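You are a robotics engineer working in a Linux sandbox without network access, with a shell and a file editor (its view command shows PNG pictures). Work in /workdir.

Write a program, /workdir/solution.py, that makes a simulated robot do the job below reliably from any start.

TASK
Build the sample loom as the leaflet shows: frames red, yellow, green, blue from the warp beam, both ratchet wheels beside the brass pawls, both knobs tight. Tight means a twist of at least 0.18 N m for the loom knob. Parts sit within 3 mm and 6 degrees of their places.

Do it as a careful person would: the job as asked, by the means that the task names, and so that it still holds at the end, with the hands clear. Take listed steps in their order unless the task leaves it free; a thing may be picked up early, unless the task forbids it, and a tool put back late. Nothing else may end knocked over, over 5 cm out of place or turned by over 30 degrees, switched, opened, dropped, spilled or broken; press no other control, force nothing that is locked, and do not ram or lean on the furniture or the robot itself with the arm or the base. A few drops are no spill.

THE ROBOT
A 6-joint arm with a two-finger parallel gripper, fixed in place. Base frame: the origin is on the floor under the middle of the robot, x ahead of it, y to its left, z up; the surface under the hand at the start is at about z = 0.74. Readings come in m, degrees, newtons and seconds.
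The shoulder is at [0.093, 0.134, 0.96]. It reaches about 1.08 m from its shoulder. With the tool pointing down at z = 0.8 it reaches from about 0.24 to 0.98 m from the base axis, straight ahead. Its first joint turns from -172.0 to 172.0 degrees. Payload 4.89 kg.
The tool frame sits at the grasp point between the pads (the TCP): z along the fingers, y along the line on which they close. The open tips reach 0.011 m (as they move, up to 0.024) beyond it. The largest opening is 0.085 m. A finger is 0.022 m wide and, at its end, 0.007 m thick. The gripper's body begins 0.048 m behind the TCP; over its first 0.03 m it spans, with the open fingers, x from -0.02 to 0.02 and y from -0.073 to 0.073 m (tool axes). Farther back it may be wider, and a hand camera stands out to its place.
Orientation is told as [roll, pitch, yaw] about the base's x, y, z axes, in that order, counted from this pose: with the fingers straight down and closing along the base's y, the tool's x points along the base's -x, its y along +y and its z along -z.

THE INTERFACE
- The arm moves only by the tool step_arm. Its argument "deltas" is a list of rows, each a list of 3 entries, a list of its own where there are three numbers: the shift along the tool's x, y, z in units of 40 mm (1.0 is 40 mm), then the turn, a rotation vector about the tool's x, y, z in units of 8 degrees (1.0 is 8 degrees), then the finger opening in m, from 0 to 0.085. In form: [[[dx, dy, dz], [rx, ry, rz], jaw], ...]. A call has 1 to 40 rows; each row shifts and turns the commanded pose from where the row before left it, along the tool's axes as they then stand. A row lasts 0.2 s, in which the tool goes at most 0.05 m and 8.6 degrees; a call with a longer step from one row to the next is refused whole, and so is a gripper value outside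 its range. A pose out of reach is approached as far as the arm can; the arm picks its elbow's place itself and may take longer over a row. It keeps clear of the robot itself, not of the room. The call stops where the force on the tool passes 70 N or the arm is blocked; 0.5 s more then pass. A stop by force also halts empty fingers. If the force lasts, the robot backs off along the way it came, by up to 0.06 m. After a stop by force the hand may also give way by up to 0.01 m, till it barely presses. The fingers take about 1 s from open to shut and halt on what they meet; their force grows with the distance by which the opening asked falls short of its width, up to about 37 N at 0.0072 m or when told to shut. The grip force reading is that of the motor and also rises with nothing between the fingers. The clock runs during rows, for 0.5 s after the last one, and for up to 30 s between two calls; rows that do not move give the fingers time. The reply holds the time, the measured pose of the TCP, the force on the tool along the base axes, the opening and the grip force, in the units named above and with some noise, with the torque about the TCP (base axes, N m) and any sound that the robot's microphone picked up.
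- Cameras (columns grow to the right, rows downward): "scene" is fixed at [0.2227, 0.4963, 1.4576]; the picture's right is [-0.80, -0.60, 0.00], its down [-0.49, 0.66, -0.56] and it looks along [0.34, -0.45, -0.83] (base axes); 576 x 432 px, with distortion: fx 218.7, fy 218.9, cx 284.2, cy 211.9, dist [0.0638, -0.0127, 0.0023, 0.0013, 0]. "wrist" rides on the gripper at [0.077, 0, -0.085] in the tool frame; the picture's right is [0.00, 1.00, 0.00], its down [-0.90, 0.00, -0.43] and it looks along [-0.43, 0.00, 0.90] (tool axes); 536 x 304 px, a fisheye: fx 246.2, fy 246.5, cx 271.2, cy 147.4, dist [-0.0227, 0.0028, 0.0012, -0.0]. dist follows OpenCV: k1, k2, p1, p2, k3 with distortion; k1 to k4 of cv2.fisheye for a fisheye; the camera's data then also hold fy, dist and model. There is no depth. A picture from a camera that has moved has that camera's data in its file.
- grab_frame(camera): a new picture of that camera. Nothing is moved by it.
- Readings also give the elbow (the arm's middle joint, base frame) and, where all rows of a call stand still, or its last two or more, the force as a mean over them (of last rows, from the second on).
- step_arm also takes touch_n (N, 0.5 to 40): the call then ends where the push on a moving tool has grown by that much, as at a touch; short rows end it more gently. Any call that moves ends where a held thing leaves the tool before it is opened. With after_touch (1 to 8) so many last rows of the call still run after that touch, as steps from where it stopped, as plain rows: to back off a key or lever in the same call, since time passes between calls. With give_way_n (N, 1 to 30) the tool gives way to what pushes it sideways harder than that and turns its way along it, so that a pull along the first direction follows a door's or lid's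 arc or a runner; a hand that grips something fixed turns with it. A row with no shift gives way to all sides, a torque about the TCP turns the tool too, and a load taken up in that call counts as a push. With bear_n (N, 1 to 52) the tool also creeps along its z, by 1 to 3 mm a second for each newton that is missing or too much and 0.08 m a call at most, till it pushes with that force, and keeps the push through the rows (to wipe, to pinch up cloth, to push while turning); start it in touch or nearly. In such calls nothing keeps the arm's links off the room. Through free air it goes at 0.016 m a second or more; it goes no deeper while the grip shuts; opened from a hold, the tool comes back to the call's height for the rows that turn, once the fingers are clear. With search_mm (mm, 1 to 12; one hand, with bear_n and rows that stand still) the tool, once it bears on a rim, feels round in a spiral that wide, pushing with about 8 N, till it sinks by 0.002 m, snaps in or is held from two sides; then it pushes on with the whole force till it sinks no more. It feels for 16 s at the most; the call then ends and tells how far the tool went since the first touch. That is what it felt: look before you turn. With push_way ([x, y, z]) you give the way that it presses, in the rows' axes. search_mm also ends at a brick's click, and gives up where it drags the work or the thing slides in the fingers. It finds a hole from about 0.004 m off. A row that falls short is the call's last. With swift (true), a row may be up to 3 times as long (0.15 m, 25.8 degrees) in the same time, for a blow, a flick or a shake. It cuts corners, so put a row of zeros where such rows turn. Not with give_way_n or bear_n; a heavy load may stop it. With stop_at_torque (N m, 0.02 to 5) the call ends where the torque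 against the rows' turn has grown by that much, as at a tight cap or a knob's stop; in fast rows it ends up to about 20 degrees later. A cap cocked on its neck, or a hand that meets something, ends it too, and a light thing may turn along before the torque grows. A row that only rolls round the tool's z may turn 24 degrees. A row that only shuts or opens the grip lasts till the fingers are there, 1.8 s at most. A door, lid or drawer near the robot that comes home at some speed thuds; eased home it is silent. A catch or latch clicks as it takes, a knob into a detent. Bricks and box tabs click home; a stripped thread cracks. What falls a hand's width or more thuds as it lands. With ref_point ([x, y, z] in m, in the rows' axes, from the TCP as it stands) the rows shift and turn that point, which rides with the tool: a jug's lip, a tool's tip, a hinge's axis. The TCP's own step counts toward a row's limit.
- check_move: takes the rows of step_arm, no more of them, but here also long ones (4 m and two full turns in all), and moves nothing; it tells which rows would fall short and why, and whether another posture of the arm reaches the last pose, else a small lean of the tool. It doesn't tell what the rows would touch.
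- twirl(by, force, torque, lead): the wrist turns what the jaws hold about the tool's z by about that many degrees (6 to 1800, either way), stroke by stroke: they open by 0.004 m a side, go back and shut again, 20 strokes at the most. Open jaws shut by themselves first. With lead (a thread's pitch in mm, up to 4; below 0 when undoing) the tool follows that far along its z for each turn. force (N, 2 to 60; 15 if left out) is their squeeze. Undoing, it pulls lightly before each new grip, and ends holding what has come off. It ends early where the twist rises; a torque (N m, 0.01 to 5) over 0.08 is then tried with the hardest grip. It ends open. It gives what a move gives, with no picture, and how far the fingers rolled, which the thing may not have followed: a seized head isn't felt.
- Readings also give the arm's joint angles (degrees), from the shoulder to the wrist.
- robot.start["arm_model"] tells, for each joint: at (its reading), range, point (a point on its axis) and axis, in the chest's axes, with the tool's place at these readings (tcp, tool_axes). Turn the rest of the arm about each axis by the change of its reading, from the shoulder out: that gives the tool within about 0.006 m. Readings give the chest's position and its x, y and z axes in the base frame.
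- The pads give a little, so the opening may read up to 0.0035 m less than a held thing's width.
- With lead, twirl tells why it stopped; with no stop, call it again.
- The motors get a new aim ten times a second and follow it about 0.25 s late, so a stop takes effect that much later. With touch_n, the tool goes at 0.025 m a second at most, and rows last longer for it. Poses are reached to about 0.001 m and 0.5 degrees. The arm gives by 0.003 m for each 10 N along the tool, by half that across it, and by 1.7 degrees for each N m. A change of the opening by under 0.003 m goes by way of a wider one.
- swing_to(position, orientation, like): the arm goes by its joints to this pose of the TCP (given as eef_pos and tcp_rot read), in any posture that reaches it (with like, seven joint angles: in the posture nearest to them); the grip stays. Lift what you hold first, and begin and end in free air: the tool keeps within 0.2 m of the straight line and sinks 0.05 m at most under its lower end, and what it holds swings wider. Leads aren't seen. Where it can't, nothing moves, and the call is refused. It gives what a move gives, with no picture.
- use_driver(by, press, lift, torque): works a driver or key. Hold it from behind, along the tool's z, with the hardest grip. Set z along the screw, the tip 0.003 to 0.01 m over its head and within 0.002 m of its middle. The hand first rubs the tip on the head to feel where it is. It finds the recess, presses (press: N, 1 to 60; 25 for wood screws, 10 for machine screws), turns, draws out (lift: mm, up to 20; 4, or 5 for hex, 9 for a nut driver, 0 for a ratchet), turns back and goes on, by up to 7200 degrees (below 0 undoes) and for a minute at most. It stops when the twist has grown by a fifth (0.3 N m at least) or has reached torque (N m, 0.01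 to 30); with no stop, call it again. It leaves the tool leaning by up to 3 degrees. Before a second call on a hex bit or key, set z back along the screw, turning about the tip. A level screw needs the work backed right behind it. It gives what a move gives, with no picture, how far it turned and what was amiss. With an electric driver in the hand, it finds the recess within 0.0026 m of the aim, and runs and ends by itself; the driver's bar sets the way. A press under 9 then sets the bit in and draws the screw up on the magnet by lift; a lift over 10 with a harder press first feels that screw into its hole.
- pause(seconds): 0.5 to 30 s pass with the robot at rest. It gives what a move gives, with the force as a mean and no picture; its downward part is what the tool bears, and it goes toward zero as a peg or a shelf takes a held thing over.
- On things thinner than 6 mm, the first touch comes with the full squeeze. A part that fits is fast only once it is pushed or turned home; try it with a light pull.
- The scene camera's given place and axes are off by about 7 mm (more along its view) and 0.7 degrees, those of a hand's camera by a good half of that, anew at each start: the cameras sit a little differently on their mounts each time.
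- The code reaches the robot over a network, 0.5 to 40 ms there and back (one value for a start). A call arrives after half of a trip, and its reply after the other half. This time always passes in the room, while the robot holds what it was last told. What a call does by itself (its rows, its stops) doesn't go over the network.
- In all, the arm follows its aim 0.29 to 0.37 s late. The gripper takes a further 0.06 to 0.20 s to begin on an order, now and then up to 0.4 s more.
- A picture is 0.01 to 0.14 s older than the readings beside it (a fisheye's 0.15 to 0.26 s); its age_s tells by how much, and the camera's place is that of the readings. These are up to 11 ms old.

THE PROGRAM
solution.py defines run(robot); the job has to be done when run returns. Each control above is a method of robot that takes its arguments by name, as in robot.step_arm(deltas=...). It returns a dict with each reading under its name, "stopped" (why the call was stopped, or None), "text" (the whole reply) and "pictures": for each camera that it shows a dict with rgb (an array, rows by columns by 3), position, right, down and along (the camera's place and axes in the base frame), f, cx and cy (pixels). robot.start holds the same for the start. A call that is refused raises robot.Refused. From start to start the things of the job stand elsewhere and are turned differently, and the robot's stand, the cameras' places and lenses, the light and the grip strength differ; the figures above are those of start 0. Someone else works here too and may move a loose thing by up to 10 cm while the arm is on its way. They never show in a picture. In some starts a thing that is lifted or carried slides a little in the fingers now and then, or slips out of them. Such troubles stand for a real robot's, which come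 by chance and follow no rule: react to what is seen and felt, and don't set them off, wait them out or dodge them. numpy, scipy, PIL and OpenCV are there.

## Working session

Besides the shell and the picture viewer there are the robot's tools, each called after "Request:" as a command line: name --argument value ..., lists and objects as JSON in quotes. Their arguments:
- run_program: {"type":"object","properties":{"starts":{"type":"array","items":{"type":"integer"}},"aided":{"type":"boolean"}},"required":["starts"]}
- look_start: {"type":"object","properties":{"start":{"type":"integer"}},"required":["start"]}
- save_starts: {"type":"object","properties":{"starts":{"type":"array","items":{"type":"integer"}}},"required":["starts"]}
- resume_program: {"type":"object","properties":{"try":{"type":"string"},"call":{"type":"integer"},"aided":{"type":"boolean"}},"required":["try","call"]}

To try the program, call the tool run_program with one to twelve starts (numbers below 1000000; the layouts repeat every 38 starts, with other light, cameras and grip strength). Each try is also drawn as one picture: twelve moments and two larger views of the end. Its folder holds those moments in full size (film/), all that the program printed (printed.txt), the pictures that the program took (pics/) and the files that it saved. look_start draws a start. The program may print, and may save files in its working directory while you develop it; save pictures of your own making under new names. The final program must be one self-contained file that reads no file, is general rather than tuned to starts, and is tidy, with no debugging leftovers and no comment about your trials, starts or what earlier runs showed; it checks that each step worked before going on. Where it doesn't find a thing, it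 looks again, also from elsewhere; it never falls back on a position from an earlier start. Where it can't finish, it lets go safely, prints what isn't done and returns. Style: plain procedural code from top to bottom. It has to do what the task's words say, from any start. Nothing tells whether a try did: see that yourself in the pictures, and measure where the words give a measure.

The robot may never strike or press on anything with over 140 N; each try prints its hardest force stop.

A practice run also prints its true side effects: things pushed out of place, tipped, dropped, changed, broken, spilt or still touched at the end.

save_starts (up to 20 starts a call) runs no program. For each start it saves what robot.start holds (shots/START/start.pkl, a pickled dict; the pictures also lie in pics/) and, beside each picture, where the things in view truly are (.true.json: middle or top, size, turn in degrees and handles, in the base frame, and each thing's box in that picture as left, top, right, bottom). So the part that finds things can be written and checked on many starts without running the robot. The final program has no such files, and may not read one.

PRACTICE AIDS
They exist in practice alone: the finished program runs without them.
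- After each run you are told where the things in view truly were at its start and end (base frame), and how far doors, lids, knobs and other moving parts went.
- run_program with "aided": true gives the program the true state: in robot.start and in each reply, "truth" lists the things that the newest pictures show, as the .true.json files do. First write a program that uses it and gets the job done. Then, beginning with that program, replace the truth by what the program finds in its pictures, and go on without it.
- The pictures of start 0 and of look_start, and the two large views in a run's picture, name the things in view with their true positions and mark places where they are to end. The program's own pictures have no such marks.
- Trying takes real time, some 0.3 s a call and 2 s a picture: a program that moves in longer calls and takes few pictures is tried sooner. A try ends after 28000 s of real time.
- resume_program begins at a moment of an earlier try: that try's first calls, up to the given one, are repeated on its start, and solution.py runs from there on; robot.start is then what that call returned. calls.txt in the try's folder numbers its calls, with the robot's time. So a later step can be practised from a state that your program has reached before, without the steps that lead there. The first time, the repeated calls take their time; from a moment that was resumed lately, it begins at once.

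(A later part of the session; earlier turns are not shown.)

```bash
cd /workdir; cat src/a_head.py src/b_models.py src/c_vision.py
```

```text
"""Builds the sample loom: rollers, heddle frames, reed, reed rail, cross beams, castle board, knobs.

Everything is found with the wrist camera, by fitting the edges of solid models to its pictures.
Poses are 4 x 4 matrices in metres; the models are written in millimetres.
"""
from itertools import product
from types import SimpleNamespace

import cv2
import numpy as np
from scipy import ndimage
from scipy.spatial.transform import Rotation

MM = 0.001
DEG = np.pi / 180
TABLE_Z = 0.74
UP = np.array([0.0, 0.0, 1.0])


# ---------------------------------------------------------------- poses

def shift(x=0.0, y=0.0, z=0.0):
    pose = np.eye(4)
    pose[:3, 3] = x, y, z
    return pose


def turn(axis, degrees):
    pose = np.eye(4)
    pose[:3, :3] = Rotation.from_euler(axis, degrees, degrees=True).as_matrix()
    return pose


def twist(six):
    """The pose of a shift followed by a rotation vector."""
    pose = shift(*six[:3])
    pose[:3, :3] = cv2.Rodrigues(np.array(six[3:], float))[0]
    return pose


def raised(pose, height):
    return shift(z=height) @ pose


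def untwist(pose):
    return np.r_[pose[:3, 3], Rotation.from_matrix(pose[:3, :3]).as_rotvec()]


def inverse(pose):
    return np.linalg.inv(pose)


def carry(pose, points):
    return np.asarray(points) @ pose[:3, :3].T + pose[:3, 3]


def unit(vectors):
    return vectors / (np.linalg.norm(vectors, axis=-1, keepdims=True) + 1e-12)


def heading(vector):
    return np.degrees(np.arctan2(vector[1], vector[0]))


def wrap(degrees):
    return (degrees + 180) % 360 - 180


def angle_between(a, b):
    return np.degrees(np.arccos(np.clip(unit(a) @ unit(b), -1, 1)))


# ---------------------------------------------------------------- models

# A colour is log(red / green), log(blue / green) and log(green), each counted from the table's grey:
# first its usual value, then how far it strays. "any" stands for whatever lies behind a thing.
COLOURS = {
    "any": ((0, 0, 0), (99, 99, 99)),
    "wood": ((0.27, -0.33, -0.15), (0.11, 0.15, 0.8)),
    "walnut": ((0.21, -0.07, -0.65), (0.10, 0.11, 0.45)),
    "yarn": ((-0.14, 0.37, -0.7), (0.10, 0.15, 0.5)),
    "red": ((0.70, -0.02, -0.65), (0.22, 0.13, 0.6)),
    "yellow": ((0.16, -0.65, 0.1), (0.11, 0.30, 0.6)),
    "green": ((-0.35, -0.24, -0.25), (0.15, 0.15, 0.6)),
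    "blue": ((-0.27, 0.46, -0.5), (0.14, 0.17, 0.6)),
    "black": ((0.03, 0.05, -0.9), (0.07, 0.08, 0.42)),
    "knob": ((0.08, 0.04, -0.8), (0.07, 0.08, 0.5)),
    "brass": ((0.17, -0.45, -0.4), (0.12, 0.25, 0.8)),
    "steel": ((0.03, 0.0, 0.0), (0.15, 0.2, 1.5)),
    "hole": ((0.2, -0.15, -1.2), (0.4, 0.4, 1.2)),
    "board": ((-0.10, 0.16, -0.25), (0.06, 0.08, 0.5)),
    "paper": ((0.0, 0.03, 0.55), (0.10, 0.12, 0.3)),
    "table": ((0.0, 0.0, -0.05), (0.05, 0.06, 0.45)),
}
COLOUR_NAMES = list(COLOURS)
COLOUR_MEAN = np.array([COLOURS[name][0] for name in COLOUR_NAMES], np.float32)
COLOUR_SPREAD = np.array([COLOURS[name][1] for name in COLOUR_NAMES], np.float32)


def box(x, y, z, colour, axis=-1):
    """A box between these limits; with an axis, the cylinder along it that fills the box."""
    limits = np.sort(np.array([x, y, z], float), axis=1) * MM
    return SimpleNamespace(low=limits[:, 0], high=limits[:, 1], colour=COLOUR_NAMES.index(colour), axis=axis)


def rod(x, diameter, colour):
    return box(x, (-diameter / 2, diameter / 2), (-diameter / 2, diameter / 2), colour, axis=0)


def peg(x, y, z, diameter, colour):
    return box((x - diameter / 2, x + diameter / 2), (y - diameter / 2, y + diameter / 2), z, colour, axis=2)


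def model(solids, spacing, fewest=2):
    """The solids with points along their edges and rims, and the edges' directions there."""
    points, tangents = [], []
    for solid in solids:
        middle, half = (solid.low + solid.high) / 2, (solid.high - solid.low) / 2
        for along in range(3) if solid.axis < 0 else [solid.axis]:
            a, b, c = np.roll(np.eye(3), -along, axis=0)
            if solid.axis < 0:
                count = max(fewest, round(2 * half[along] / (spacing * MM)))
                steps = (np.arange(count) + 0.5) / count * 2 - 1
                for corner in (b + c, b - c, c - b, -b - c):
                    points.append(middle + (steps[:, None] * a + corner) * half)
                    tangents.append(np.tile(a, (count, 1)))
            else:
                count = max(12, round(2 * np.pi * (half @ b) / (spacing * MM)))
                angles = np.arange(count)[:, None] * 2 * np.pi / count
                for end in (a, -a):
                    points.append(middle + (end + np.cos(angles) * b + np.sin(angles) * c) * half)
                    tangents.append(np.cos(angles) * c - np.sin(angles) * b)
    low, high = np.min([s.low for s in solids], axis=0), np.max([s.high for s in solids], axis=0)
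    return SimpleNamespace(solids=solids, points=np.vstack(points), tangents=np.vstack(tangents),
                           spacing=spacing * MM, low=low, high=high)


def distance_to(shape, points):
    """How far these points in the model's frame are from its solids; below 0 inside them."""
    least = np.inf
    for solid in shape.solids:
        offset, half = np.abs(points - (solid.low + solid.high) / 2), (solid.high - solid.low) / 2
        beyond = offset - half
        if solid.axis >= 0:
            radial = np.linalg.norm(np.delete(offset, solid.axis, axis=1), axis=1)
            beyond = np.c_[beyond[:, solid.axis], radial - half[solid.axis - 1]]
        least = np.minimum(least, np.linalg.norm(np.maximum(beyond, 0), axis=1) + np.minimum(beyond.max(axis=1), 0))
    return least


def loom_model():
    """x runs from the warp beam to the take-up roller, z up from the table; the pawls are on the -y side."""
    solids = [box((-151, 151), (-82, 82), (0, 17), "wood")]
    ribs = [-61] + [slot + side * 4.6 for slot in (-45, -25, -5, 15) for side in (-1, 1)] + [31]
    for side in (1, -1):
        wall, inner = (side * 66, side * 82), (side * 57.2, side * 66)
        solids += [box((-151, 151), wall, (17, 39), "wood"), box((-61, 31), wall, (57, 117), "wood"),
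                   box((-61, 31), inner, (17, 31), "wood"), box((52, 74), wall, (57, 96.6), "walnut"),
                   peg(-15, side * 74, (117, 136), 5.5, "steel"), peg(63, side * 74, (96.6, 109.5), 5, "steel")]
        solids += [box(x, wall, (39, 57), "wood") for x in ((-151, -105.8), (-94.2, 96.8), (108.4, 151))]
        solids += [box(ribs[i:i + 2], inner, (31, 116), "wood") for i in range(0, 10, 2)]
        for end in (1, -1):
            solids += [box((end * 129.2, end * 151), wall, (57, 81), "wood"),
                       peg(end * 140, side * 74, (81, 93.6), 5, "steel"),
                       box((63 + end * 4.8, 63 + end * 11), inner, (17, 96.6), "walnut")]
    return model(solids, 5)


def roller_model(*winding):
    """x runs along the axle, the ratchet wheel is at -x."""
    return model([*winding, rod((-62, 62), 28, "wood"), rod((-86, 86), 10, "steel"), rod((-90, -86), 30, "brass")], 3)


def frame_model(height, colour):
    """Two bars and two posts; the notches where they meet stand for the bevelled corners."""
    top = height / 2
    return model([box((-62.4, 62.4), (-4, 4), (side * top, side * (top - 10.3)), colour) for side in (1, -1)]
                 + [box((side * 64.7, side * 54.7), (-4, 4), (2.3 - top, top - 2.3), colour) for side in (1, -1)], 3, 12)


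def bar_model(width, height, colour):
    holes = [peg(x, 0, (-height / 2 - 0.05, height / 2 + 0.05), 7.4, "hole") for x in (-74, 74)]
    return model([box((-86, 86), (-width / 2, width / 2), (-height / 2, height / 2), colour)] + holes, 2.5)


def board_model(half, rows, ends, top):
    """A plate on which parts are laid out, with two slotted walls; those also come by themselves, with some air."""
    plate, air = box((-half, half), (-150, 150), (0, 9), "board"), np.array([-2, 2])
    board = model([plate] + [box(ends, row, (9, top), "board") for row in rows], 8)
    board.walls = model([box(ends + air, row + air, (9, top), "board") for row in rows], 20)
    return board


def part(name, kind, shape, x, z, drop, y=0):
    """x, y and z give the part's place in the loom; it goes down into that place from drop higher up.

    Its rests are the ways in which it can lie, each with the quarter turns that bring it upright.
    """
    body = shape.solids[0]
    half = body.high if kind == "roller" else shape.high
    rests = [(0, np.eye(4))]
    if kind != "roller":
        rests += [(2 if kind == "knob" else 0, turn("x", 180)), (1, turn("y", 90)), (1, turn("y", -90))]
    if kind in ("frame", "bar"):
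        rests += [(2, turn("x", 90)), (2, turn("x", -90))]
    return SimpleNamespace(name=name, kind=kind, shape=shape, colour=body.colour, half=half, rests=rests,
                           place=shift(x * MM, y * MM, z * MM) @ turn("z", 90), drop=drop * MM,
                           pose=None, strayed_to=None, loose=kind == "knob", done=False)


def spun(item, pose, direction):
    """A round part's pose, turned about its own axis till its y lies nearest to this direction."""
    x, y, z = direction @ pose[:3, :3]
    if item.kind == "roller":
        return pose @ turn("x", heading([y, z]))
    return pose @ turn("z", heading([y, -x])) if item.kind == "knob" else pose


def stances(item, pose):
    """The ways in which the part may count as lying, the nearest first.

    Each is its quarter turns from upright, its frame turned z upward, and that frame's turn back.
    """
    pose = spun(item, pose, np.cross(UP, pose[:3, 2 if item.kind == "knob" else 0]))
    options = [(turns, pose @ rest.T, rest) for turns, rest in item.rests]
    options.sort(key=lambda option: -option[1][2, 2] - 0.2 * (option[0] == 0))
    return options[:1] + [option for option in options[1:] if option[1][2, 2] > 0.45]


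def half_sizes(item, rest):
    return np.abs(rest[:3, :3]) @ item.half


def parts_list():
    """The parts in the leaflet's order."""
    beam = bar_model(22, 18, "wood")
    knob = model([peg(0, 0, (-4, 9), 27.3, "knob"), peg(0, 0, (-9, -4), 18, "knob"),
                  peg(0, 0, (-9.05, 9.05), 7.4, "hole")], 1.5)
    return [part("warp beam", "roller", roller_model(rod((-49.5, 49.5), 41.3, "yarn")), -100, 44.8, 18),
            part("take-up roller", "roller", roller_model(), 102.6, 44.8, 18),
            part("red heddle frame", "frame", frame_model(80, "red"), -45, 71.8, 85),
            part("yellow heddle frame", "frame", frame_model(80, "yellow"), -25, 71.8, 85),
            part("green heddle frame", "frame", frame_model(80, "green"), -5, 71.8, 85),
            part("blue heddle frame", "frame", frame_model(80, "blue"), 15, 71.8, 85),
            part("reed", "frame", frame_model(64, "black"), 63, 63.8, 65),
            part("reed rail", "bar", bar_model(20, 16, "walnut"), 63, 105.4, 12),
            part("back cross beam", "bar", beam, -140, 90.8, 12),
            part("front cross beam", "bar", beam, 140, 90.8, 12),
            part("castle board", "bar", bar_model(50, 12, "wood"), -15, 123.8, 18),
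            part("first knob", "knob", knob, -15, 138.8, 6, y=74),
            part("second knob", "knob", knob, -15, 138.8, 6, y=-74)]


LOOM = loom_model()
LOOM_BULK = model([box((-153, 153), (-86, 84), (0, 60), "wood")]
                  + [box(x, (side * 56, side * 84), (0, top), "wood") for side in (1, -1)
                     for x, top in (((-63, 33), 118), ((50, 76), 108), ((128, 153), 92), ((-153, -128), 92))], 20)
BOARDS = [board_model(120, ((14, 26), (114, 126)), (-109, 109), 33),
          board_model(130, ((-34, -26), (114, 122)), (-122, -8), 40)]
LEAFLET = model([box((-210, 210), (0, 310), (-3, 0), "paper")], 10)
LEAFLET_SLOPE = 59
BENCH_LENGTH, BENCH_DEPTH = 1.32, 0.78


# ---------------------------------------------------------------- pictures

def tip_reach(gap):
    """How far the finger tips reach beyond the TCP at this opening."""
    return np.sqrt(0.0571 ** 2 - (gap / 2 - 0.0049) ** 2) - 0.0325


def camera_pose(raw):
    pose = shift(*raw["position"])
    pose[:3, :3] = Rotation.from_matrix(np.stack([raw["right"], raw["down"], raw["along"]], axis=1)).as_matrix()
    return pose


def to_pixels(lens, points):
    """Where points in the camera's frame show in the fisheye picture."""
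    radius = np.hypot(points[..., 0], points[..., 1]) + 1e-12
    angle = np.arctan2(radius, points[..., 2])
    square, k = angle * angle, lens.dist
    scale = angle * (1 + square * (k[0] + square * (k[1] + square * (k[2] + square * k[3])))) / radius
    return points[..., :2] * scale[..., None] * lens.focal + lens.centre


def eye(picture):
    """The camera's true pose: the given one, corrected by the calibration of its mount."""
    return picture.given @ picture.lens.correction


def project(picture, points):
    return to_pixels(picture.lens, carry(inverse(eye(picture)), points))


def sample(image, pixels):
    flat = np.ascontiguousarray(pixels.reshape(-1, pixels.shape[-2], 2), np.float32)
    values = cv2.remap(image, flat, None, cv2.INTER_LINEAR)
    return values.reshape(pixels.shape[:-1] + image.shape[2:])


def free_view(lens, gap, shape):
    """1 where the picture shows the room, 0 on the fingers and outside the lens's circle."""
    free = np.zeros(shape, np.uint8)
    cv2.circle(free, (shape[1] // 2, shape[0] // 2), shape[1] // 2 - 8, 1, -1)
    free[:2] = free[-24:] = 0
    tip, pad = tip_reach(gap), gap / 2
    slices = [(0.011, pad, pad + 0.0075, tip), (0.011, pad, pad + 0.008, tip - 0.03),
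              (0.0145, pad, pad + 0.027, tip - 0.034), (0.02, pad, pad + 0.034, tip - 0.05),
              (0.02, 0.0, pad + 0.034, -0.048), (0.02, 0.0, 0.075, -0.07)]
    hand, to_camera = np.zeros(shape, np.uint8), inverse(lens.mount @ lens.correction)
    for side in (1, -1):
        for pair in zip(slices, slices[1:]):
            corners = [(x, side * y, z) for half, inner, outer, z in pair for x in (half, -half) for y in (inner, outer)]
            pixels = to_pixels(lens, carry(to_camera, corners))
            cv2.fillConvexPoly(hand, cv2.convexHull(pixels.round().astype(np.int32)), 1)
    free[cv2.dilate(hand, np.ones((lens.margin, lens.margin), np.uint8)) > 0] = 0
    slot = [(-0.011, side * (pad - 0.0008), z) for side in (1, -1) for z in (tip, -0.033)]
    if pad > 0.002 and lens.margin < 10:
        cv2.fillConvexPoly(free, cv2.convexHull(to_pixels(lens, carry(to_camera, slot)).round().astype(np.int32)), 1)
    return free.astype(np.float32)


def table_grey(seen, fingers):
    """The commonest of these colours that a grey table may have; the fingers' colour tells the camera's tint."""
    few, usual = seen[::25], np.r_[fingers[:2] + [0.01, -0.07], 4.95]
    crowd = (np.abs(few[:, None] - few) < [0.03, 0.03, 0.3]).all(axis=2).mean(axis=1)
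    oddness = (((few - usual) / [0.03, 0.04, 0.25]) ** 2).sum(axis=1) / 2
    grey = few[(np.log(crowd) - oddness).argmax()]
    for _ in range(2):
        grey = np.median(seen[(np.abs(seen - grey) < [0.04, 0.04, 0.6]).all(axis=1)], axis=0)
    return grey


def prepare(lens, raw, gap):
    """A picture with its colours counted from the table's grey."""
    rgb = cv2.GaussianBlur(raw["rgb"].astype(np.float32), (0, 0), 0.6)
    logs = np.log(rgb + 4)
    colours = np.dstack([logs[..., 0] - logs[..., 1], logs[..., 2] - logs[..., 1], logs[..., 1]])
    free = free_view(lens, gap, rgb.shape[:2])
    given, seen = camera_pose(raw), colours[::3, ::3][free[::3, ::3] > 0]
    if len(lens.greys) < 9:
        fingers = [(x, side * (gap / 2 + y), z) for side in (1, -1) for x in (0, 0.005, 0.01)
                   for y in np.linspace(0.006, 0.018, 4) for z in np.linspace(-0.035, -0.018, 4)]
        fingers = sample(colours, to_pixels(lens, carry(inverse(lens.mount), fingers)))
        lens.greys.append(table_grey(seen, np.median(fingers, axis=0)))
    grey = np.median(lens.greys, axis=0)
    near = (np.abs(seen - grey) < [0.04, 0.04, 0.6]).all(axis=1)
    if near.mean() > 0.03:
        grey[2] = (grey[2] + np.median(seen[near, 2])) / 2
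    return SimpleNamespace(lens=lens, rgb=rgb, colours=(colours - grey).astype(np.float32), free=free,
                           given=given, tool=given @ inverse(lens.mount))


def likeness(colours, index):
    """From 0 to 1, how much these colours look like the listed colour with this index."""
    distance = (((colours - COLOUR_MEAN[index]) / COLOUR_SPREAD[index]) ** 2).sum(axis=-1)
    return 1 / (1 + (distance / 2.5) ** 2)


# ---------------------------------------------------------------- fitting models to pictures

def cast(solids, origin, rays):
    """For each ray: the distance to the first solid, its colour and a number for the face that is hit."""
    depth = np.full(len(rays), np.inf)
    colour, face = np.zeros(len(rays), int), np.full(len(rays), -1)
    rays = np.where(np.abs(rays) < 1e-9, 1e-9, rays).T.copy()
    for solid in solids:
        one, other = (solid.low - origin)[:, None] / rays, (solid.high - origin)[:, None] / rays
        enter, leave = np.minimum(one, other), np.maximum(one, other)
        if solid.axis >= 0:
            across = [axis for axis in range(3) if axis != solid.axis]
            offset = (origin - (solid.low + solid.high) / 2)[across]
            radius = (solid.high - solid.low)[across[0]] / 2
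            a, b = (rays[across] ** 2).sum(axis=0), offset @ rays[across]
            square = b * b - a * (offset @ offset - radius ** 2)
            root = np.where(square > 0, np.sqrt(np.abs(square)), -1.0)
            enter[across], leave[across] = (-b - root) / a, (-b + root) / a
        near = enter.max(axis=0)
        hit = (near < leave.min(axis=0)) & (near > 0) & (near < depth)
        depth[hit], colour[hit], face[hit] = near[hit], solid.colour, enter[:, hit].argmax(axis=0)
    return depth, colour, face


def unhidden(pose, origin, rays, distance, blockers):
    """For each ray in the frame of this pose, whether it gets this far before it meets one of these things."""
    free = np.ones(len(rays), bool)
    for shape, other in blockers:
        change = inverse(other) @ pose
        free &= cast(shape.solids, carry(change, origin), rays @ change[:3, :3].T)[0] > distance - 2 * MM
    return free


def outlines(shape, origin):
    """The model's edge points, with those along which its cylinders turn away from this viewpoint."""
    points, tangents = [shape.points], [shape.tangents]
    for solid in shape.solids:
        if solid.axis >= 0:
            middle, half = (solid.low + solid.high) / 2, (solid.high - solid.low) / 2
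            axis, radius = np.eye(3)[solid.axis], half[(solid.axis + 1) % 3]
            outward = (origin - middle) * (1 - axis)
            cosine = radius / (np.linalg.norm(outward) + 1e-9)
            if cosine < 1:
                count = max(2, round(2 * half[solid.axis] / shape.spacing))
                line = middle + ((np.arange(count) + 0.5) / count * 2 - 1)[:, None] * axis * half
                for sine in np.sqrt(1 - cosine ** 2) * np.array([1, -1]):
                    points.append(line + radius * (cosine * unit(outward) + sine * np.cross(axis, unit(outward))))
                    tangents.append(np.tile(axis, (count, 1)))
    return np.vstack(points), np.vstack(tangents)


def visible_edges(picture, shape, pose, blockers=(), creases=True):
    """The edge points that this picture should show, with the colours on their two sides."""
    to_camera = inverse(eye(picture)) @ pose
    origin = inverse(to_camera)[:3, 3]
    points, tangents = outlines(shape, origin)
    sight = points - origin
    distance = np.linalg.norm(sight, axis=1)
    across = np.cross(tangents, unit(sight))
    keep = np.linalg.norm(across, axis=1) > 0.05
    across = unit(across) * distance[:, None] / picture.lens.focal[0]
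    for pixels in (-3, 3):
        keep &= sample(picture.free, to_pixels(picture.lens, carry(to_camera, points + pixels * across))) > 0.99
    points, tangents, sight, distance, across = (values[keep] for values in (points, tangents, sight, distance, across))
    rays = np.vstack([unit(sight + pixels * across) for pixels in (0, -0.3, 0.3, -2, 2)])
    depth, colour, face = (part.reshape(5, -1) for part in cast(shape.solids, origin, rays))
    depth = np.minimum(depth, 9.0)
    keep = depth[0] > distance - 0.7 * MM
    keep &= (colour[1] != colour[2]) | ((face[1] != face[2]) | (np.abs(depth[1] - depth[2]) > 5 * MM)) & creases
    for near, far in ((1, 3), (2, 4)):
        keep &= (colour[near] == colour[far]) & ((face[near] == face[far]) | (not creases))
    keep &= unhidden(pose, origin, rays, np.tile(distance, 5), blockers).reshape(5, -1).all(axis=0)
    return SimpleNamespace(points=points[keep], tangents=tangents[keep], across=across[keep], sides=colour[1:3, keep])


def match_edges(picture, edges, pose, reach):
    """Looks across each edge point, up to reach pixels far, for the step in colour that suits it."""
    to_camera = inverse(eye(picture)) @ pose
    pixels, ahead, aside = (to_pixels(picture.lens, carry(to_camera, edges.points + step))
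                            for step in (0, edges.tangents * 1e-4, edges.across))
    along = unit(ahead - pixels)
    normal = along[:, ::-1] * [1, -1]
    normal *= np.sign(((aside - pixels) * normal).sum(axis=1))[:, None]
    steps = np.arange(-2 * reach - 5, 2 * reach + 6) / 2
    line = pixels[:, None] + steps[None, :, None] * normal[:, None]
    rgb, colours = (sum(sample(image, line + k * along[:, None]) for k in (-1, 0, 1)) / 3
                    for image in (picture.rgb, picture.colours))
    free = sample(picture.free, line) > 0.99
    slope = np.linalg.norm(rgb[:, 2:] - rgb[:, :-2], axis=2)
    left, here, right = slope[:, 3:-5], slope[:, 4:-4], slope[:, 5:-3]
    contrast = np.linalg.norm((colours[:, 8:-2] - colours[:, 2:-8]) * [2.5, 2.5, 1], axis=2)
    score = contrast / (contrast + 0.25) * ((here >= left) & (here > right) & free[:, 10:] & free[:, :-10])
    first, second = edges.sides[0][:, None], edges.sides[1][:, None]
    before, after = colours[:, :-10], colours[:, 10:]
    score *= (0.1 + 0.9 * likeness(before, first)) * (0.1 + 0.9 * likeness(after, second))
    score *= 1 - 0.5 * np.where(first == 0, likeness(before, second), np.where(second == 0, likeness(after, first), 0))
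    best = (score / (1 + (steps[5:-5] / reach) ** 2)).argmax(axis=1)
    left, here, right, score = (values[np.arange(len(best)), best] for values in (left, here, right, score))
    offset = steps[5:-5][best] + np.clip(0.25 * (right - left) / (2 * here - left - right + 1e-6), -0.5, 0.5)
    return SimpleNamespace(points=edges.points, normal=normal, offset=offset, score=score,
                           target=((pixels * normal).sum(axis=1) + offset))


def misfit(lens, to_camera, match):
    return (to_pixels(lens, carry(to_camera, match.points)) * match.normal).sum(axis=1) - match.target


def fit(pictures, shape, pose, sigma, reaches, blockers=(), mount_sigma=None, pivot=np.eye(4), creases=True):
    """Moves the pose till the model's edges lie on those in the pictures.

    sigma is how far the pose may be from the given one, in mm and degrees along the axes of the pivot, a frame
    in the model. With mount_sigma the camera's mount is calibrated too. Returns the pose and, from 0 to 1, how well
    the pictures bear it out.
    """
    lens, first = pictures[0].lens, pose
    sigma = np.r_[sigma, mount_sigma] if mount_sigma else np.array(sigma)
    sigma = sigma * np.resize([MM] * 3 + [DEG] * 3, len(sigma))
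    nudges = [pivot @ twist(step) @ inverse(pivot) for step in np.eye(6) * 1e-5]
    quality = 0.0
    for reach in reaches:
        views = [(picture, visible_edges(picture, shape, pose, blockers, creases)) for picture in pictures]
        views = [(picture, match_edges(picture, edges, pose, reach)) for picture, edges in views if len(edges.points)]
        scores = np.concatenate([[]] + [match.score for _, match in views])
        if len(scores) < 8:
            return pose, 0.0
        for scale in np.array([0.6, 0.35, 0.2, 0.2]) * max(reach, 2.5):
            errors, slopes = [], []
            for picture, match in views:
                to_camera = inverse(eye(picture)) @ pose
                moved = [to_camera @ nudge for nudge in nudges]
                moved += [inverse(nudge) @ to_camera for nudge in nudges if mount_sigma]
                errors.append(misfit(lens, to_camera, match))
                slopes.append(np.stack([misfit(lens, other, match) - errors[-1] for other in moved], axis=1) / 1e-5)
            errors, slopes = np.concatenate(errors), np.vstack(slopes)
            weights = scores / (1 + (errors / scale) ** 2) ** 2 / scale ** 2 * 0.5
            away = np.r_[untwist(inverse(first @ pivot) @ pose @ pivot), untwist(lens.correction)][:len(sigma)]
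            step = -np.linalg.solve(slopes.T @ (slopes * weights[:, None]) + np.diag(sigma ** -2),
                                    slopes.T @ (errors * weights) + away / sigma ** 2)
            pose = pose @ pivot @ twist(step[:6]) @ inverse(pivot)
            if mount_sigma:
                lens.correction = lens.correction @ twist(step[6:])
        quality = np.mean(np.minimum(scores / 0.4, 1) / (1 + (errors / 0.9) ** 4))
    return pose, float(quality)
```

```bash
cd /workdir; cat src/d_find.py src/e_motion.py
```

```text
# ---------------------------------------------------------------- finding things

FLAT = (20, 20, 0.02, 0.01, 0.01, 10)
LOOSE = (15, 15, 10, 12, 12, 12)
MAP_CELL = 0.004
SCATTER = np.random.default_rng(0).uniform(-0.8, 0.8, (60, 3))


def grid_points(frame, size, cell):
    """The world points of a grid in the frame's x-y plane, around its origin."""
    x, y = np.meshgrid(*[(np.arange(round(side / cell)) - round(side / cell) // 2) * cell for side in size])
    return carry(frame, np.dstack([x, y, 0 * x]))


def open_view(picture, blockers, like=None):
    """1 where neither the fingers nor these things show; with a colour, only their pieces that look like it count."""
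    free = picture.free.copy()
    for shape, pose in blockers:
        for solid in shape.solids:
            if like is not None and likeness(COLOUR_MEAN[solid.colour], like) < 0.25:
                continue
            inside = ((shape.points > solid.low - 1e-6) & (shape.points < solid.high + 1e-6)).all(axis=1)
            seen = carry(inverse(eye(picture)) @ pose, shape.points[inside])
            seen = seen[unit(seen)[:, 2] > 0.2]
            if len(seen) > 2:
                cv2.fillConvexPoly(free, cv2.convexHull(to_pixels(picture.lens, seen).round().astype(np.int32)), 0)
    return free


def top_view(pictures, images, points, blockers=()):
    """The images, one for each picture, laid on these points and averaged; close views count most."""
    total, weights = 0, 0
    for picture, image in zip(pictures, images):
        pixels = project(picture, points)
        sight = eye(picture)[:3, 3] - points
        weight = sample(open_view(picture, blockers), pixels) * (0.3 / np.linalg.norm(sight, axis=-1)) ** 5
        total, weights = total + weight * sample(image, pixels), weights + weight
    return (total / (weights + 1e-9)).astype(np.float32), weights > 1e-4


def likely_poses(pictures, colour, size, frame, span, cell, count, blockers=(), rim=0.008):
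    """The poses in the frame's level plane at which a patch of this colour and size stands out best."""
    points = grid_points(frame, span, cell)
    like, _ = top_view(pictures, [likeness(picture.colours, colour) for picture in pictures], points, blockers)
    half = int((np.hypot(size[0], size[1]) / 2 + rim) / cell) + 1
    y, x = np.mgrid[-half:half + 1, -half:half + 1] * cell
    best, best_yaw = np.full(like.shape, -1.0), np.zeros(like.shape)
    for yaw in np.arange(0, 180, 3.0) if size[0] != size[1] else [0.0]:
        u, v = x * np.cos(yaw * DEG) + y * np.sin(yaw * DEG), y * np.cos(yaw * DEG) - x * np.sin(yaw * DEG)
        outside = np.maximum(np.abs(u) - size[0] / 2, np.abs(v) - size[1] / 2)
        if size[0] == size[1]:
            outside = np.hypot(u, v) - size[0] / 2
        inner, ring = outside < 0, (outside > cell / 2) & (outside < rim + cell / 2)
        score = cv2.filter2D(like, -1, (inner / inner.sum() - ring / ring.sum()).astype(np.float32),
                             borderType=cv2.BORDER_REPLICATE)
        best_yaw[score > best] = yaw
        best = np.maximum(best, score)
    poses = []
    while len(poses) < count and best.max() > 0.08:
        row, column = np.unravel_index(best.argmax(), best.shape)
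        poses.append(shift(*points[row, column]) @ turn("z", heading(frame[:3, 0]) + best_yaw[row, column]))
        x, y, _ = np.moveaxis(carry(inverse(poses[-1]), points), -1, 0)
        best[(np.abs(x) < max(size[0] / 3, 0.02)) & (np.abs(y) < max(size[1] / 2, 0.012))] = -1
    return poses


def tumbled_poses(pictures, item, middle, blockers, in_front):
    """The poses near this point, however the part lies, at which it best fills what all pictures show in its colour.

    With in_front it may also lie in front of those blockers that differ from it in colour.
    """
    cell, random = 0.004, np.random.default_rng(0)
    points = np.stack([grid_points(shift(*middle[:2], TABLE_Z + z), (0.44, 0.44), cell) for z in np.arange(-0.006, 0.18, cell)])
    room, views = 1.0, 0
    for picture in pictures:
        pixels = project(picture, points)
        like = likeness(picture.colours, item.colour)
        shown = open_view(picture, blockers, item.colour) * (like > 0.5) * in_front
        seen = sample(np.maximum(open_view(picture, blockers), shown), pixels) > (0.5 if in_front else 0.99)
        room, views = np.minimum(room, np.where(seen, sample(like, pixels), 1)), views + seen
    room = (room * np.minimum(views / 2, 1) ** 2).astype(np.float32)
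    probes = random.uniform(item.shape.low - 0.012, item.shape.high + 0.012, (4000, 3))
    distance = distance_to(item.shape, probes)
    inside = (distance < -0.002) & (distance_to(model([s for s in item.shape.solids if s.colour == item.colour], 50), probes) < 0)
    probes = np.vstack([probes[inside][:48], probes[(distance > 0.005) & (distance < 0.011)][:48]])
    seeds = points.reshape(-1, 3)[random.choice(room.size, 4096, p=(room.ravel() + 1e-6) ** 2 / ((room + 1e-6) ** 2).sum())]
    spins = Rotation.random(len(seeds), random).as_matrix()
    places = seeds - np.einsum("nij,nj->ni", spins, probes[random.integers(48, size=len(seeds))])
    for blur, rounds in ((2.0, 8), (2.0, 12), (1.5, 16), (1.2, 24), (0.8, 40), (0.6, 60)):
        volume, best = ndimage.gaussian_filter(room, blur), np.full(len(places), -np.inf)
        volume[:2] = -1
        for size in np.r_[0, random.uniform(0.2, 1.5, rounds) * blur]:
            new_places = places + random.normal(0, 0.003 * size, places.shape)
            new_spins = spins @ Rotation.from_rotvec(random.normal(0, 5 * DEG * size, places.shape)).as_matrix()
            cells = ((probes @ new_spins.transpose(0, 2, 1) + new_places[:, None] - points[0, 0, 0]) / cell + 0.5).astype(int)
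            values = volume[tuple(np.clip(cells[..., ::-1], 0, np.array(room.shape) - 1).T)]
            score = values[:48].mean(axis=0) - 0.7 * np.maximum(values[48:], 0).mean(axis=0)
            better = score > best
            places[better], spins[better], best[better] = new_places[better], new_spins[better], score[better]
        order = np.argsort(-best)[:len(best) // 2]
        places, spins = places[order], spins[order]
    poses = []
    for place, spin in zip(places, spins):
        pose = np.block([[spin, place[:, None]], [0, 0, 0, 1]])
        if all(np.abs(distance_to(item.shape, carry(inverse(other) @ pose, probes[:48]))).mean() > 0.006 for other in poses):
            poses.append(pose)
    return poses[:5]


def best_fit(pictures, shape, poses, sigma, reaches, blockers=()):
    fits = [fit(pictures, shape, pose, sigma, reaches, blockers) for pose in poses]
    return max(fits, key=lambda result: result[1], default=(None, 0.0))


def find_loom(pictures, middle, span, blockers=()):
    """The loom's pose and how well the pictures bear it out."""
    spots = likely_poses(pictures, COLOUR_NAMES.index("wood"), (0.31, 0.175), shift(*middle[:2], TABLE_Z + 0.05),
                         (span, span), 0.006, 2, rim=0.03)
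    poses = [spot @ shift(z=-0.05) @ turn("z", flip + off) for spot in spots for flip in (0, 180) for off in (-7, 7)]
    return best_fit(pictures, LOOM, poses, (40, 40, 0.02, 0.01, 0.01, 20), (20, 14, 10, 6, 3), blockers)


def find_bench(pictures, middle):
    """The bench's frame: origin in the middle of its front edge, y towards its back."""
    images = [likeness(picture.colours, COLOUR_NAMES.index("table")) for picture in pictures]
    cell, best = 0.004, (-1, None)
    frame = shift(middle[0], middle[1], TABLE_Z) @ turn("z", heading(middle) - 90)
    like, seen = top_view(pictures, images, grid_points(frame, (1.6, 1.6), cell))
    for yaw in np.arange(-60, 60, 0.5):
        spin = cv2.getRotationMatrix2D((200, 200), yaw, 1)
        rows, known = (cv2.warpAffine(image, spin, (400, 400))[80:200] for image in (like, seen.astype(np.float32)))
        step = ((rows[3:] - rows[:-3]) * known[3:] * known[:-3]).sum(axis=1)
        if step.max() > best[0]:
            best = step.max(), frame @ turn("z", yaw) @ shift(y=(step.argmax() + 81.5 - 200) * cell)
    frame = best[1]
    points = grid_points(frame @ shift(y=0.25), (2.4, 0.46), cell)
    slopes = []
    for picture in pictures:
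        pixels = project(picture, points)
        light, free = sample(picture.colours[..., 2].copy(), pixels), sample(picture.free, pixels)
        weight = (free[:, 3:] * free[:, :-3] > 0.99) / np.linalg.norm(eye(picture)[:3, 3] - points, axis=-1)[:, 3:] ** 4
        slopes.append((np.clip(light[:, 3:] - light[:, :-3], -0.3, 0.3) * weight, weight))
    slope = np.median(sum(s for s, _ in slopes) / (sum(w for _, w in slopes) + 1e-9), axis=0)
    apart = round(BENCH_LENGTH / cell)
    start = (slope[:-apart] - slope[apart:]).argmax()
    return frame @ shift((start + 1.5 - points.shape[1] // 2) * cell + BENCH_LENGTH / 2)


def find_leaflet(pictures, bench, blockers):
    """The pose of the leaflet's sheet, or None."""
    x, y = np.meshgrid(np.linspace(-0.2, 0.2, 9), (0.008, 0.05, 0.1))
    inner = np.c_[x.ravel(), y.ravel(), 0 * x.ravel()]
    outer = np.array([(x, -0.015, 0) for x in np.linspace(-0.2, 0.2, 9)]
                     + [(x, y, 0) for x in (-0.23, 0.23) for y in (0.01, 0.05, 0.1)])
    marks = carry(turn("x", LEAFLET_SLOPE), np.vstack([inner, outer]))
    feet = grid_points(bench @ shift(y=0.5), (0.9, 0.4), 0.012).reshape(-1, 1, 3)
    images = [np.clip(picture.colours[..., 2], 0, 0.6) for picture in pictures]
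    best = -1, None
    for yaw in np.arange(-30, 31, 4):
        spin = (bench @ turn("z", yaw))[:3, :3]
        light, _ = top_view(pictures, images, feet + marks @ spin.T)
        score = light[:, :len(inner)].mean(axis=1) - light[:, len(inner):].mean(axis=1)
        if score.max() > best[0]:
            best = score.max(), shift(*feet[score.argmax(), 0] - bench[:3, 3]) @ bench @ turn("z", yaw)
    pose, quality = fit(pictures, LEAFLET, best[1] @ turn("x", LEAFLET_SLOPE), (15, 8, 15, 1, 3, 3), (12, 8, 4), blockers)
    return pose if quality > 0.15 else None


def find_boards(pictures, bench, blockers):
    """The shapes and poses of the boards on which the parts are laid out."""
    boards = []
    for spot in likely_poses(pictures, COLOUR_NAMES.index("board"), (0.25, 0.3), bench @ shift(0, BENCH_DEPTH / 2, 0.009),
                             (BENCH_LENGTH, BENCH_DEPTH), 0.006, 2, blockers, rim=0.02):
        near = sorted(pictures, key=lambda picture: np.linalg.norm((eye(picture) - spot)[:3, 3]))[:4]
        fits = [(shape, *fit(near, shape, raised(spot, -0.009) @ turn("z", spin), FLAT, (14, 8, 5, 3, 2), blockers))
                for shape in BOARDS for spin in range(0, 360, 90)]
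        shape, pose, quality = max(fits, key=lambda result: result[2] + 0.02 * result[1][:3, 0] @ bench[:3, 0])
        boards += [(shape, pose)] * (quality > 0.3)
    return boards


def map_bare_table(pictures, bench):
    """A map of the bench: its points, and for each how far around it the table is bare."""
    points = grid_points(bench @ shift(y=BENCH_DEPTH / 2), (BENCH_LENGTH, BENCH_DEPTH), MAP_CELL)
    like, seen = top_view(pictures, [likeness(p.colours, COLOUR_NAMES.index("table")) for p in pictures], points)
    bare = np.pad((cv2.medianBlur(like, 5) > 0.5) & seen, 1).astype(np.uint8)
    return points, cv2.distanceTransform(bare, cv2.DIST_L2, 5)[1:-1, 1:-1] * MAP_CELL


def surface_match(pictures, shape, pose, blockers):
    """From 0 to 1, how well the pictures show the model's main colour where it stands.

    It tells little where another thing of that colour lies behind.
    """
    main, total, weights = shape.solids[0].colour, 0.0, 0.0
    for picture in pictures:
        origin = carry(inverse(pose), eye(picture)[:3, 3])
        rays = unit(np.vstack([(s.low + s.high + (s.high - s.low) * SCATTER) / 2 for s in shape.solids]) - origin)
        depth, colour, _ = cast(shape.solids, origin, rays)
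        keep = np.isfinite(depth) & (colour == main) & unhidden(pose, origin, rays, depth, blockers)
        if keep.any():
            pixels = project(picture, carry(pose, origin + rays[keep] * depth[keep, None]))
            weight = (sample(picture.free, pixels) > 0.99) * (0.05 + sample(open_view(picture, blockers, main), pixels))
            total, weights = total + weight @ likeness(sample(picture.colours, pixels), main), weights + weight.sum()
    return float(total / (weights + 0.5))


def clearest(pictures, point, count, blockers):
    """The nearest pictures that show this point."""
    showing = [p for p in pictures if sample(open_view(p, blockers), project(p, [point]))[0] > 0.99]
    return sorted(showing, key=lambda picture: np.linalg.norm(eye(picture)[:3, 3] - point))[:count]


def judge(pictures, item, pose, reaches, blockers):
    """The part's pose fitted from this one, and how well its edges and colours show there.

    A slight lean is hard to see, so the part counts as level unless a lean fits clearly better.
    """
    pose, quality = fit(pictures, item.shape, pose, LOOSE, reaches, blockers)
    _, frame, rest = stances(item, pose)[0]
    long = half_sizes(item, rest)[0] > 0.045
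    along = frame[:3, 0] * [1, 1, long]
    level = shift(*frame[:3, 3]) @ turn("z", heading(along)) @ turn("y", angle_between(along, UP) - 90)
    if item.kind != "roller" and angle_between(level[:3, 2], frame[:3, 2]) < 15:
        sigma = np.r_[LOOSE[:3], np.array([0.05, 12 if long else 0.05, 12]) @ np.abs(rest[:3, :3])]
        other = fit(pictures, item.shape, level @ rest, sigma, reaches[-3:], blockers)
        pose, quality = other if other[1] > quality - 0.05 else (pose, quality)
    turns, frame, rest = stances(item, pose)[0]
    pose = frame @ rest if turns else frame
    return pose, quality * np.sqrt(surface_match(pictures, item.shape, pose, blockers))


def find_part(pictures, item, bench, blockers):
    """The poses on the bench at which the pictures may show this part, each with its quality.

    A part that has strayed may have fallen over.
    """
    results = []
    for _, rest in item.rests[:1] + item.rests[4:5] * (item.strayed_to is not None):
        half = half_sizes(item, rest)
        rise = 0 if item.kind == "roller" else half[2]
        height = (0.026 if item.kind == "roller" else 0.013 if half[2] > 0.03 else 0.006) + 2 * rise
        for spot in likely_poses(pictures, item.colour, 2 * half, bench @ shift(0, BENCH_DEPTH / 2 - 0.01, height),
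                                 (BENCH_LENGTH, BENCH_DEPTH + 0.02), 0.0025, 10, blockers):
            near = clearest(pictures, spot[:3, 3], 3, blockers)
            results += [judge(near, item, raised(spot, -rise) @ turn("z", flip) @ rest, (8, 5, 3, 2), blockers)
                        for flip in ((0, 180) if item.kind == "roller" else (0,)) if near]
    return results


# ---------------------------------------------------------------- room for the arm

DOWN = turn("y", 180)
OPEN = 0.085
STRETCH_RANGE = 0.23, 0.812
WRIST_RANGE = 168
SHOULDER_LIMIT = -108
TABLE = model([box((-2000, 2000), (-2000, 2000), (-500, 0), "table")], 2000)
WALLS = model([box((side * 665, side * 2000), (-2000, 2000), (-500, 2000), "any") for side in (1, -1)], 2000)
NO_LOAD = np.zeros((0, 3))
BUMP = model([box((-12, 12), (-5, 5), (-30, 0), "any")], 20)


class Setback(Exception):
    """A step did not work; the text says how."""


def arm_for(job, tools):
    """For each tool pose: the first and last joint angles and the three corners of the wrist."""
    wrist = tools[:, :3, 3] - 0.242 * tools[:, :3, 2]
    x, y = (wrist - job.shoulder)[:, :2].T
    first = np.arctan2(y, x) - np.arcsin(0.134 / np.maximum(np.hypot(x, y), 0.134))
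    side = np.c_[-np.sin(first), np.cos(first), 0 * first]
    back = unit(np.cross(side, tools[:, :3, 2]))
    last = np.arctan2(-(back * tools[:, :3, 1]).sum(axis=1), (back * tools[:, :3, 0]).sum(axis=1))
    corners = np.stack([wrist, wrist + 0.1 * back, wrist + 0.1 * back - 0.134 * side], axis=1)
    return first / DEG, last / DEG, corners


def overreach(job, tools):
    """For each tool pose, how far it lies beyond what the arm can do; below 0 within."""
    first, last, corners = arm_for(job, np.asarray(tools))
    stretch = np.linalg.norm(corners[:, 2] - job.shoulder, axis=1)
    return np.max([STRETCH_RANGE[0] - stretch, stretch - STRETCH_RANGE[1], (np.abs(last) - WRIST_RANGE) * MM,
                   (SHOULDER_LIMIT - first) * MM], axis=0)


def hand_balls(gap):
    """Balls (x, y, z, radius) in the tool's frame that cover the hand and its camera, with some air."""
    tip, pad = tip_reach(gap), gap / 2
    balls = [(0, 0, z, 0.046) for z in np.arange(-0.095, -0.25, -0.025)]
    balls += [(0.085, y, -0.1, 0.03) for y in (-0.008, 0.008)] + [(0.05, 0, -0.11, 0.028), (-0.04, 0, -0.11, 0.022)]
    for side in (1, -1):
        balls += [(x, side * (pad + 0.0036), tip - back, 0.0036)
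                  for x in (-0.0075, 0, 0.0075) for back in (0.0036, 0.011, 0.019, 0.027)]
        for x in (-0.005, 0.005):
            balls += [(x, side * (pad + 0.014), tip - 0.046, 0.015), (x, side * (0.04 + 0.2 * gap), -0.06, 0.019),
                      (x, side * 0.015, -0.068, 0.02)]
    return np.array(balls)


def assembly(job, but=None):
    """The shapes and poses of the loom and of the parts that are in it."""
    return [(LOOM, job.loom)] + [(item.shape, job.loom @ item.place) for item in job.parts
                                 if item.done and item is not but]


def scenery(job):
    """The assembly, and the slotted walls of the boards."""
    return assembly(job) + [(shape.walls, pose) for shape, pose in job.boards]


def lying_about(job, but=None):
    """The shapes and poses of the loose parts."""
    return [(item.shape, item.pose) for item in job.parts
            if not (item.done or item is but or item is job.held or item.pose is None)]


def obstacles(job, but):
    """The shapes and poses of all that the arm is known to have around it."""
    things = [(TABLE, shift(z=TABLE_Z)), (WALLS, job.bench), (LEAFLET, job.leaflet)] + scenery(job) + job.bumps
    things += [(shape, raised(pose, -0.004)) for shape, pose in job.boards] + lying_about(job, but)
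    return [(shape, pose) for shape, pose in things if pose is not None]


def hand_and_load(tools, gap, load):
    """The centres and radii of balls that cover the hand, and these points of its load, at each tool pose."""
    balls = np.vstack([hand_balls(gap), np.c_[load, np.zeros(len(load))]])
    return np.einsum("nij,bj->nbi", tools[:, :3, :3], balls[:, :3]) + tools[:, None, :3, 3], balls[:, 3]


def clearance(job, tools, gap, but=None, load=NO_LOAD, leeway=0.0):
    """For each tool pose, the least distance from the arm, and its load, to anything; -1 out of reach."""
    tools = np.asarray(tools)
    centres, radii = hand_and_load(tools, gap, load)
    centres, radii = np.concatenate([centres, arm_for(job, tools)[2]], axis=1), np.r_[radii, [0.075] * 3]
    least = np.full(centres.shape[:2], 0.05)
    for shape, pose in obstacles(job, but):
        points = carry(inverse(pose), centres)
        near = (np.maximum(shape.low - points, points - shape.high).max(axis=2) - radii) < least
        if near.any():
            distance = distance_to(shape, points[near]) - np.broadcast_to(radii, near.shape)[near]
            least[near] = np.minimum(least[near], distance)
    return np.where(overreach(job, tools) <= leeway, least.min(axis=1), -1)


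# ---------------------------------------------------------------- moving

def take_reading(job, reading):
    job.reading, job.gap = reading, reading["finger_gap"]
    job.tool = shift(*reading["eef_pos"]) @ turn("xyz", reading["tcp_rot"]) @ DOWN


def lean_and_yaw(tool):
    """The tool's orientation as a turn about the vertical followed by a lean."""
    lean = unit(np.cross(tool[:3, 2], UP)) * angle_between(-UP, tool[:3, 2]) * DEG
    return lean, heading(-(twist(np.r_[0, 0, 0, -lean]) @ tool)[:3, 0])


def line(job, start, goal, step):
    """The poses after start on a straight way to goal; the hand turns the way that the wrist allows."""
    (lean, yaw), (last_lean, last_yaw) = lean_and_yaw(start), lean_and_yaw(goal)
    first, last, _ = arm_for(job, np.array([start, goal]))
    spin = wrap(last_yaw - yaw)
    spin += 360 * round((first[1] - first[0] - last[1] + last[0] - spin) / 360)
    way = goal[:3, 3] - start[:3, 3]
    count = int(max(np.linalg.norm(way) / step, (abs(spin) + np.linalg.norm(last_lean - lean) / DEG) / 8)) + 1
    return [twist(np.r_[start[:3, 3] + share * way, lean + share * (last_lean - lean)]) @ turn("z", yaw + share * spin)
            @ DOWN for share in np.arange(1, count + 1) / count]


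def follow(job, poses, **options):
    """Moves through the poses and tells whether it got through with no stop.

    The joints stick a little, so the aim is drawn part of the way to where the tool truly is.
    """
    steps = [untwist(inverse(a) @ b) for a, b in zip([job.aim] + poses, poses + poses[-1:])]
    rows = [[(step[:3] / 0.04).tolist(), (step[3:] / (8 * DEG)).tolist(), job.jaw] for step in steps]
    for first in range(0, len(rows), 40):
        take_reading(job, job.robot.step_arm(deltas=rows[first:first + 40], **options))
        job.aim = job.tool
        if job.held and job.gap < job.width - 0.006:
            job.held.pose, job.held.strayed_to = None, carry(job.tool, job.grip[:3, 3])
            job.held = None
            raise Setback("it slipped out of the fingers")
        if job.reading["stopped"]:
            return False
    lag = untwist(inverse(poses[-1]) @ job.tool)
    if np.linalg.norm(lag[:3]) > 0.01 or np.linalg.norm(lag[3:]) > 3 * DEG:
        job.aim = poses[-1] if np.linalg.norm(job.reading["contact_force"]) > 8 else job.tool
        raise Setback("the arm does not get there")
    job.aim = poses[-1] @ twist(lag * 0.25)
    return True


def move(job, goal, step=0.02, **options):
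    return follow(job, line(job, job.aim, goal, step), **options)


def feel_towards(job, goal, step, force):
    """Goes to the goal unless it meets this force twice at one spot."""
    before = None
    while not move(job, goal, step, touch_n=force):
        if before is not None and np.linalg.norm(job.tool[:3, 3] - before) < 1.2 * MM:
            return False
        before = job.tool[:3, 3]
    return True


def set_jaw(job, opening):
    job.jaw = float(np.clip(opening, 0, OPEN))
    take_reading(job, job.robot.step_arm(deltas=[[[0, 0, 0], [0, 0, 0], job.jaw]]))


def load_points(job):
    """Points of the held part, in the tool's frame."""
    return carry(job.grip, job.held.shape.points[::7]) if job.held else NO_LOAD


def low_routes(job, goal):
    """Ways up to the goal that keep the held part low, and well inside the bench's edge, as far as they can."""
    if not job.held or goal[2, 3] < job.tool[2, 3] + 0.05:
        return []
    low = raised(job.tool, max(TABLE_Z + 0.07 - carry(job.tool, load_points(job))[:, 2].min(), 0))
    way, routes = line(job, low, goal, 0.012), []
    for share in (0.75, 0.55, 0.35, 0.15, 0):
        via = way[int(share * len(way))]
        inward = max(0.2 - carry(inverse(job.bench), via[:3, 3])[1], 0)
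        via = shift(*job.bench[:3, 1] * inward + UP * (low - via)[2, 3]) @ via
        routes += [[low, via, raised(via, (top - via)[2, 3]), top, goal] for top in (goal, raised(goal, 0.02))]
    return routes


def clear_route(job, goal):
    """The corners of the lowest way to the goal that is clear: up and towards the robot, across, and down."""
    routes = low_routes(job, goal) + [[goal]]
    for height, pull in product((0.92, 0.96, 1.0, 1.05, 1.1), (0, 0.025, 0.06, 0.15)):
        routes.append([shift(*pull * unit(job.shoulder - end[:3, 3]) * [1, 1, 0] + UP * max(height - end[2, 3], 0)) @ end
                       for end in (job.tool, goal)] + [goal])
    gap, load = job.width if job.held else job.jaw, load_points(job)
    leeway = max(overreach(job, [job.tool, goal]).max() + MM, 0)
    ends = clearance(job, [job.tool, goal], gap, load=load, leeway=leeway)
    best = -np.inf, None
    for route in routes:
        poses = [pose for a, b in zip([job.tool] + route, route) for pose in line(job, a, b, 0.012)]
        places = np.array([pose[:3, 3] for pose in poses])
        wanted = np.minimum(0.03, np.minimum(*[room - 0.002 + 0.3 * np.linalg.norm(places - end[:3, 3], axis=1)
                                               for room, end in zip(ends, (job.tool, goal))]))
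        room = clearance(job, poses, gap, load=load, leeway=leeway)
        spare = (room - wanted).min()
        if spare >= 0:
            return route
        if spare > best[0] and room.min() > min(ends.min(), 0.005) - 0.003:
            best = spare, route
    if best[1] is None:
        raise Setback("there is no clear way")
    return best[1]


def travel(job, goal):
    poses, start = [], job.aim
    for corner in clear_route(job, goal):
        poses += line(job, start, corner, 0.03 if job.held else 0.04) + [corner]
        start = corner
    if not follow(job, poses):
        raise Setback("the arm was stopped on its way: " + job.reading["stopped"])


def settle(job, goal, point, tolerance):
    """Goes to the goal, then shifts the hand till this point of the tool's frame is right across the fingers."""
    move(job, goal, 0.008)
    for _ in range(3):
        miss = carry(goal, point) - carry(job.tool, point)
        miss -= goal[:3, 2] * (miss @ goal[:3, 2])
        if np.linalg.norm(miss) < tolerance:
            break
        move(job, shift(*miss * 0.8) @ job.aim)


def photo(job):
    raw = job.robot.grab_frame(camera="wrist")["pictures"]["wrist"]
    return prepare(job.lens, raw, job.gap)


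def picture_from(job, tools, least_room):
    """A list with a picture from the first of these poses that has room, or an empty one."""
    room = np.minimum(clearance(job, tools, OPEN), least_room + 0.015)
    if room.max() < least_room:
        return []
    try:
        travel(job, tools[room.argmax()])
    except Setback as setback:
        print(f"Looking from where the arm got to: {setback}")
    return [photo(job)]
```

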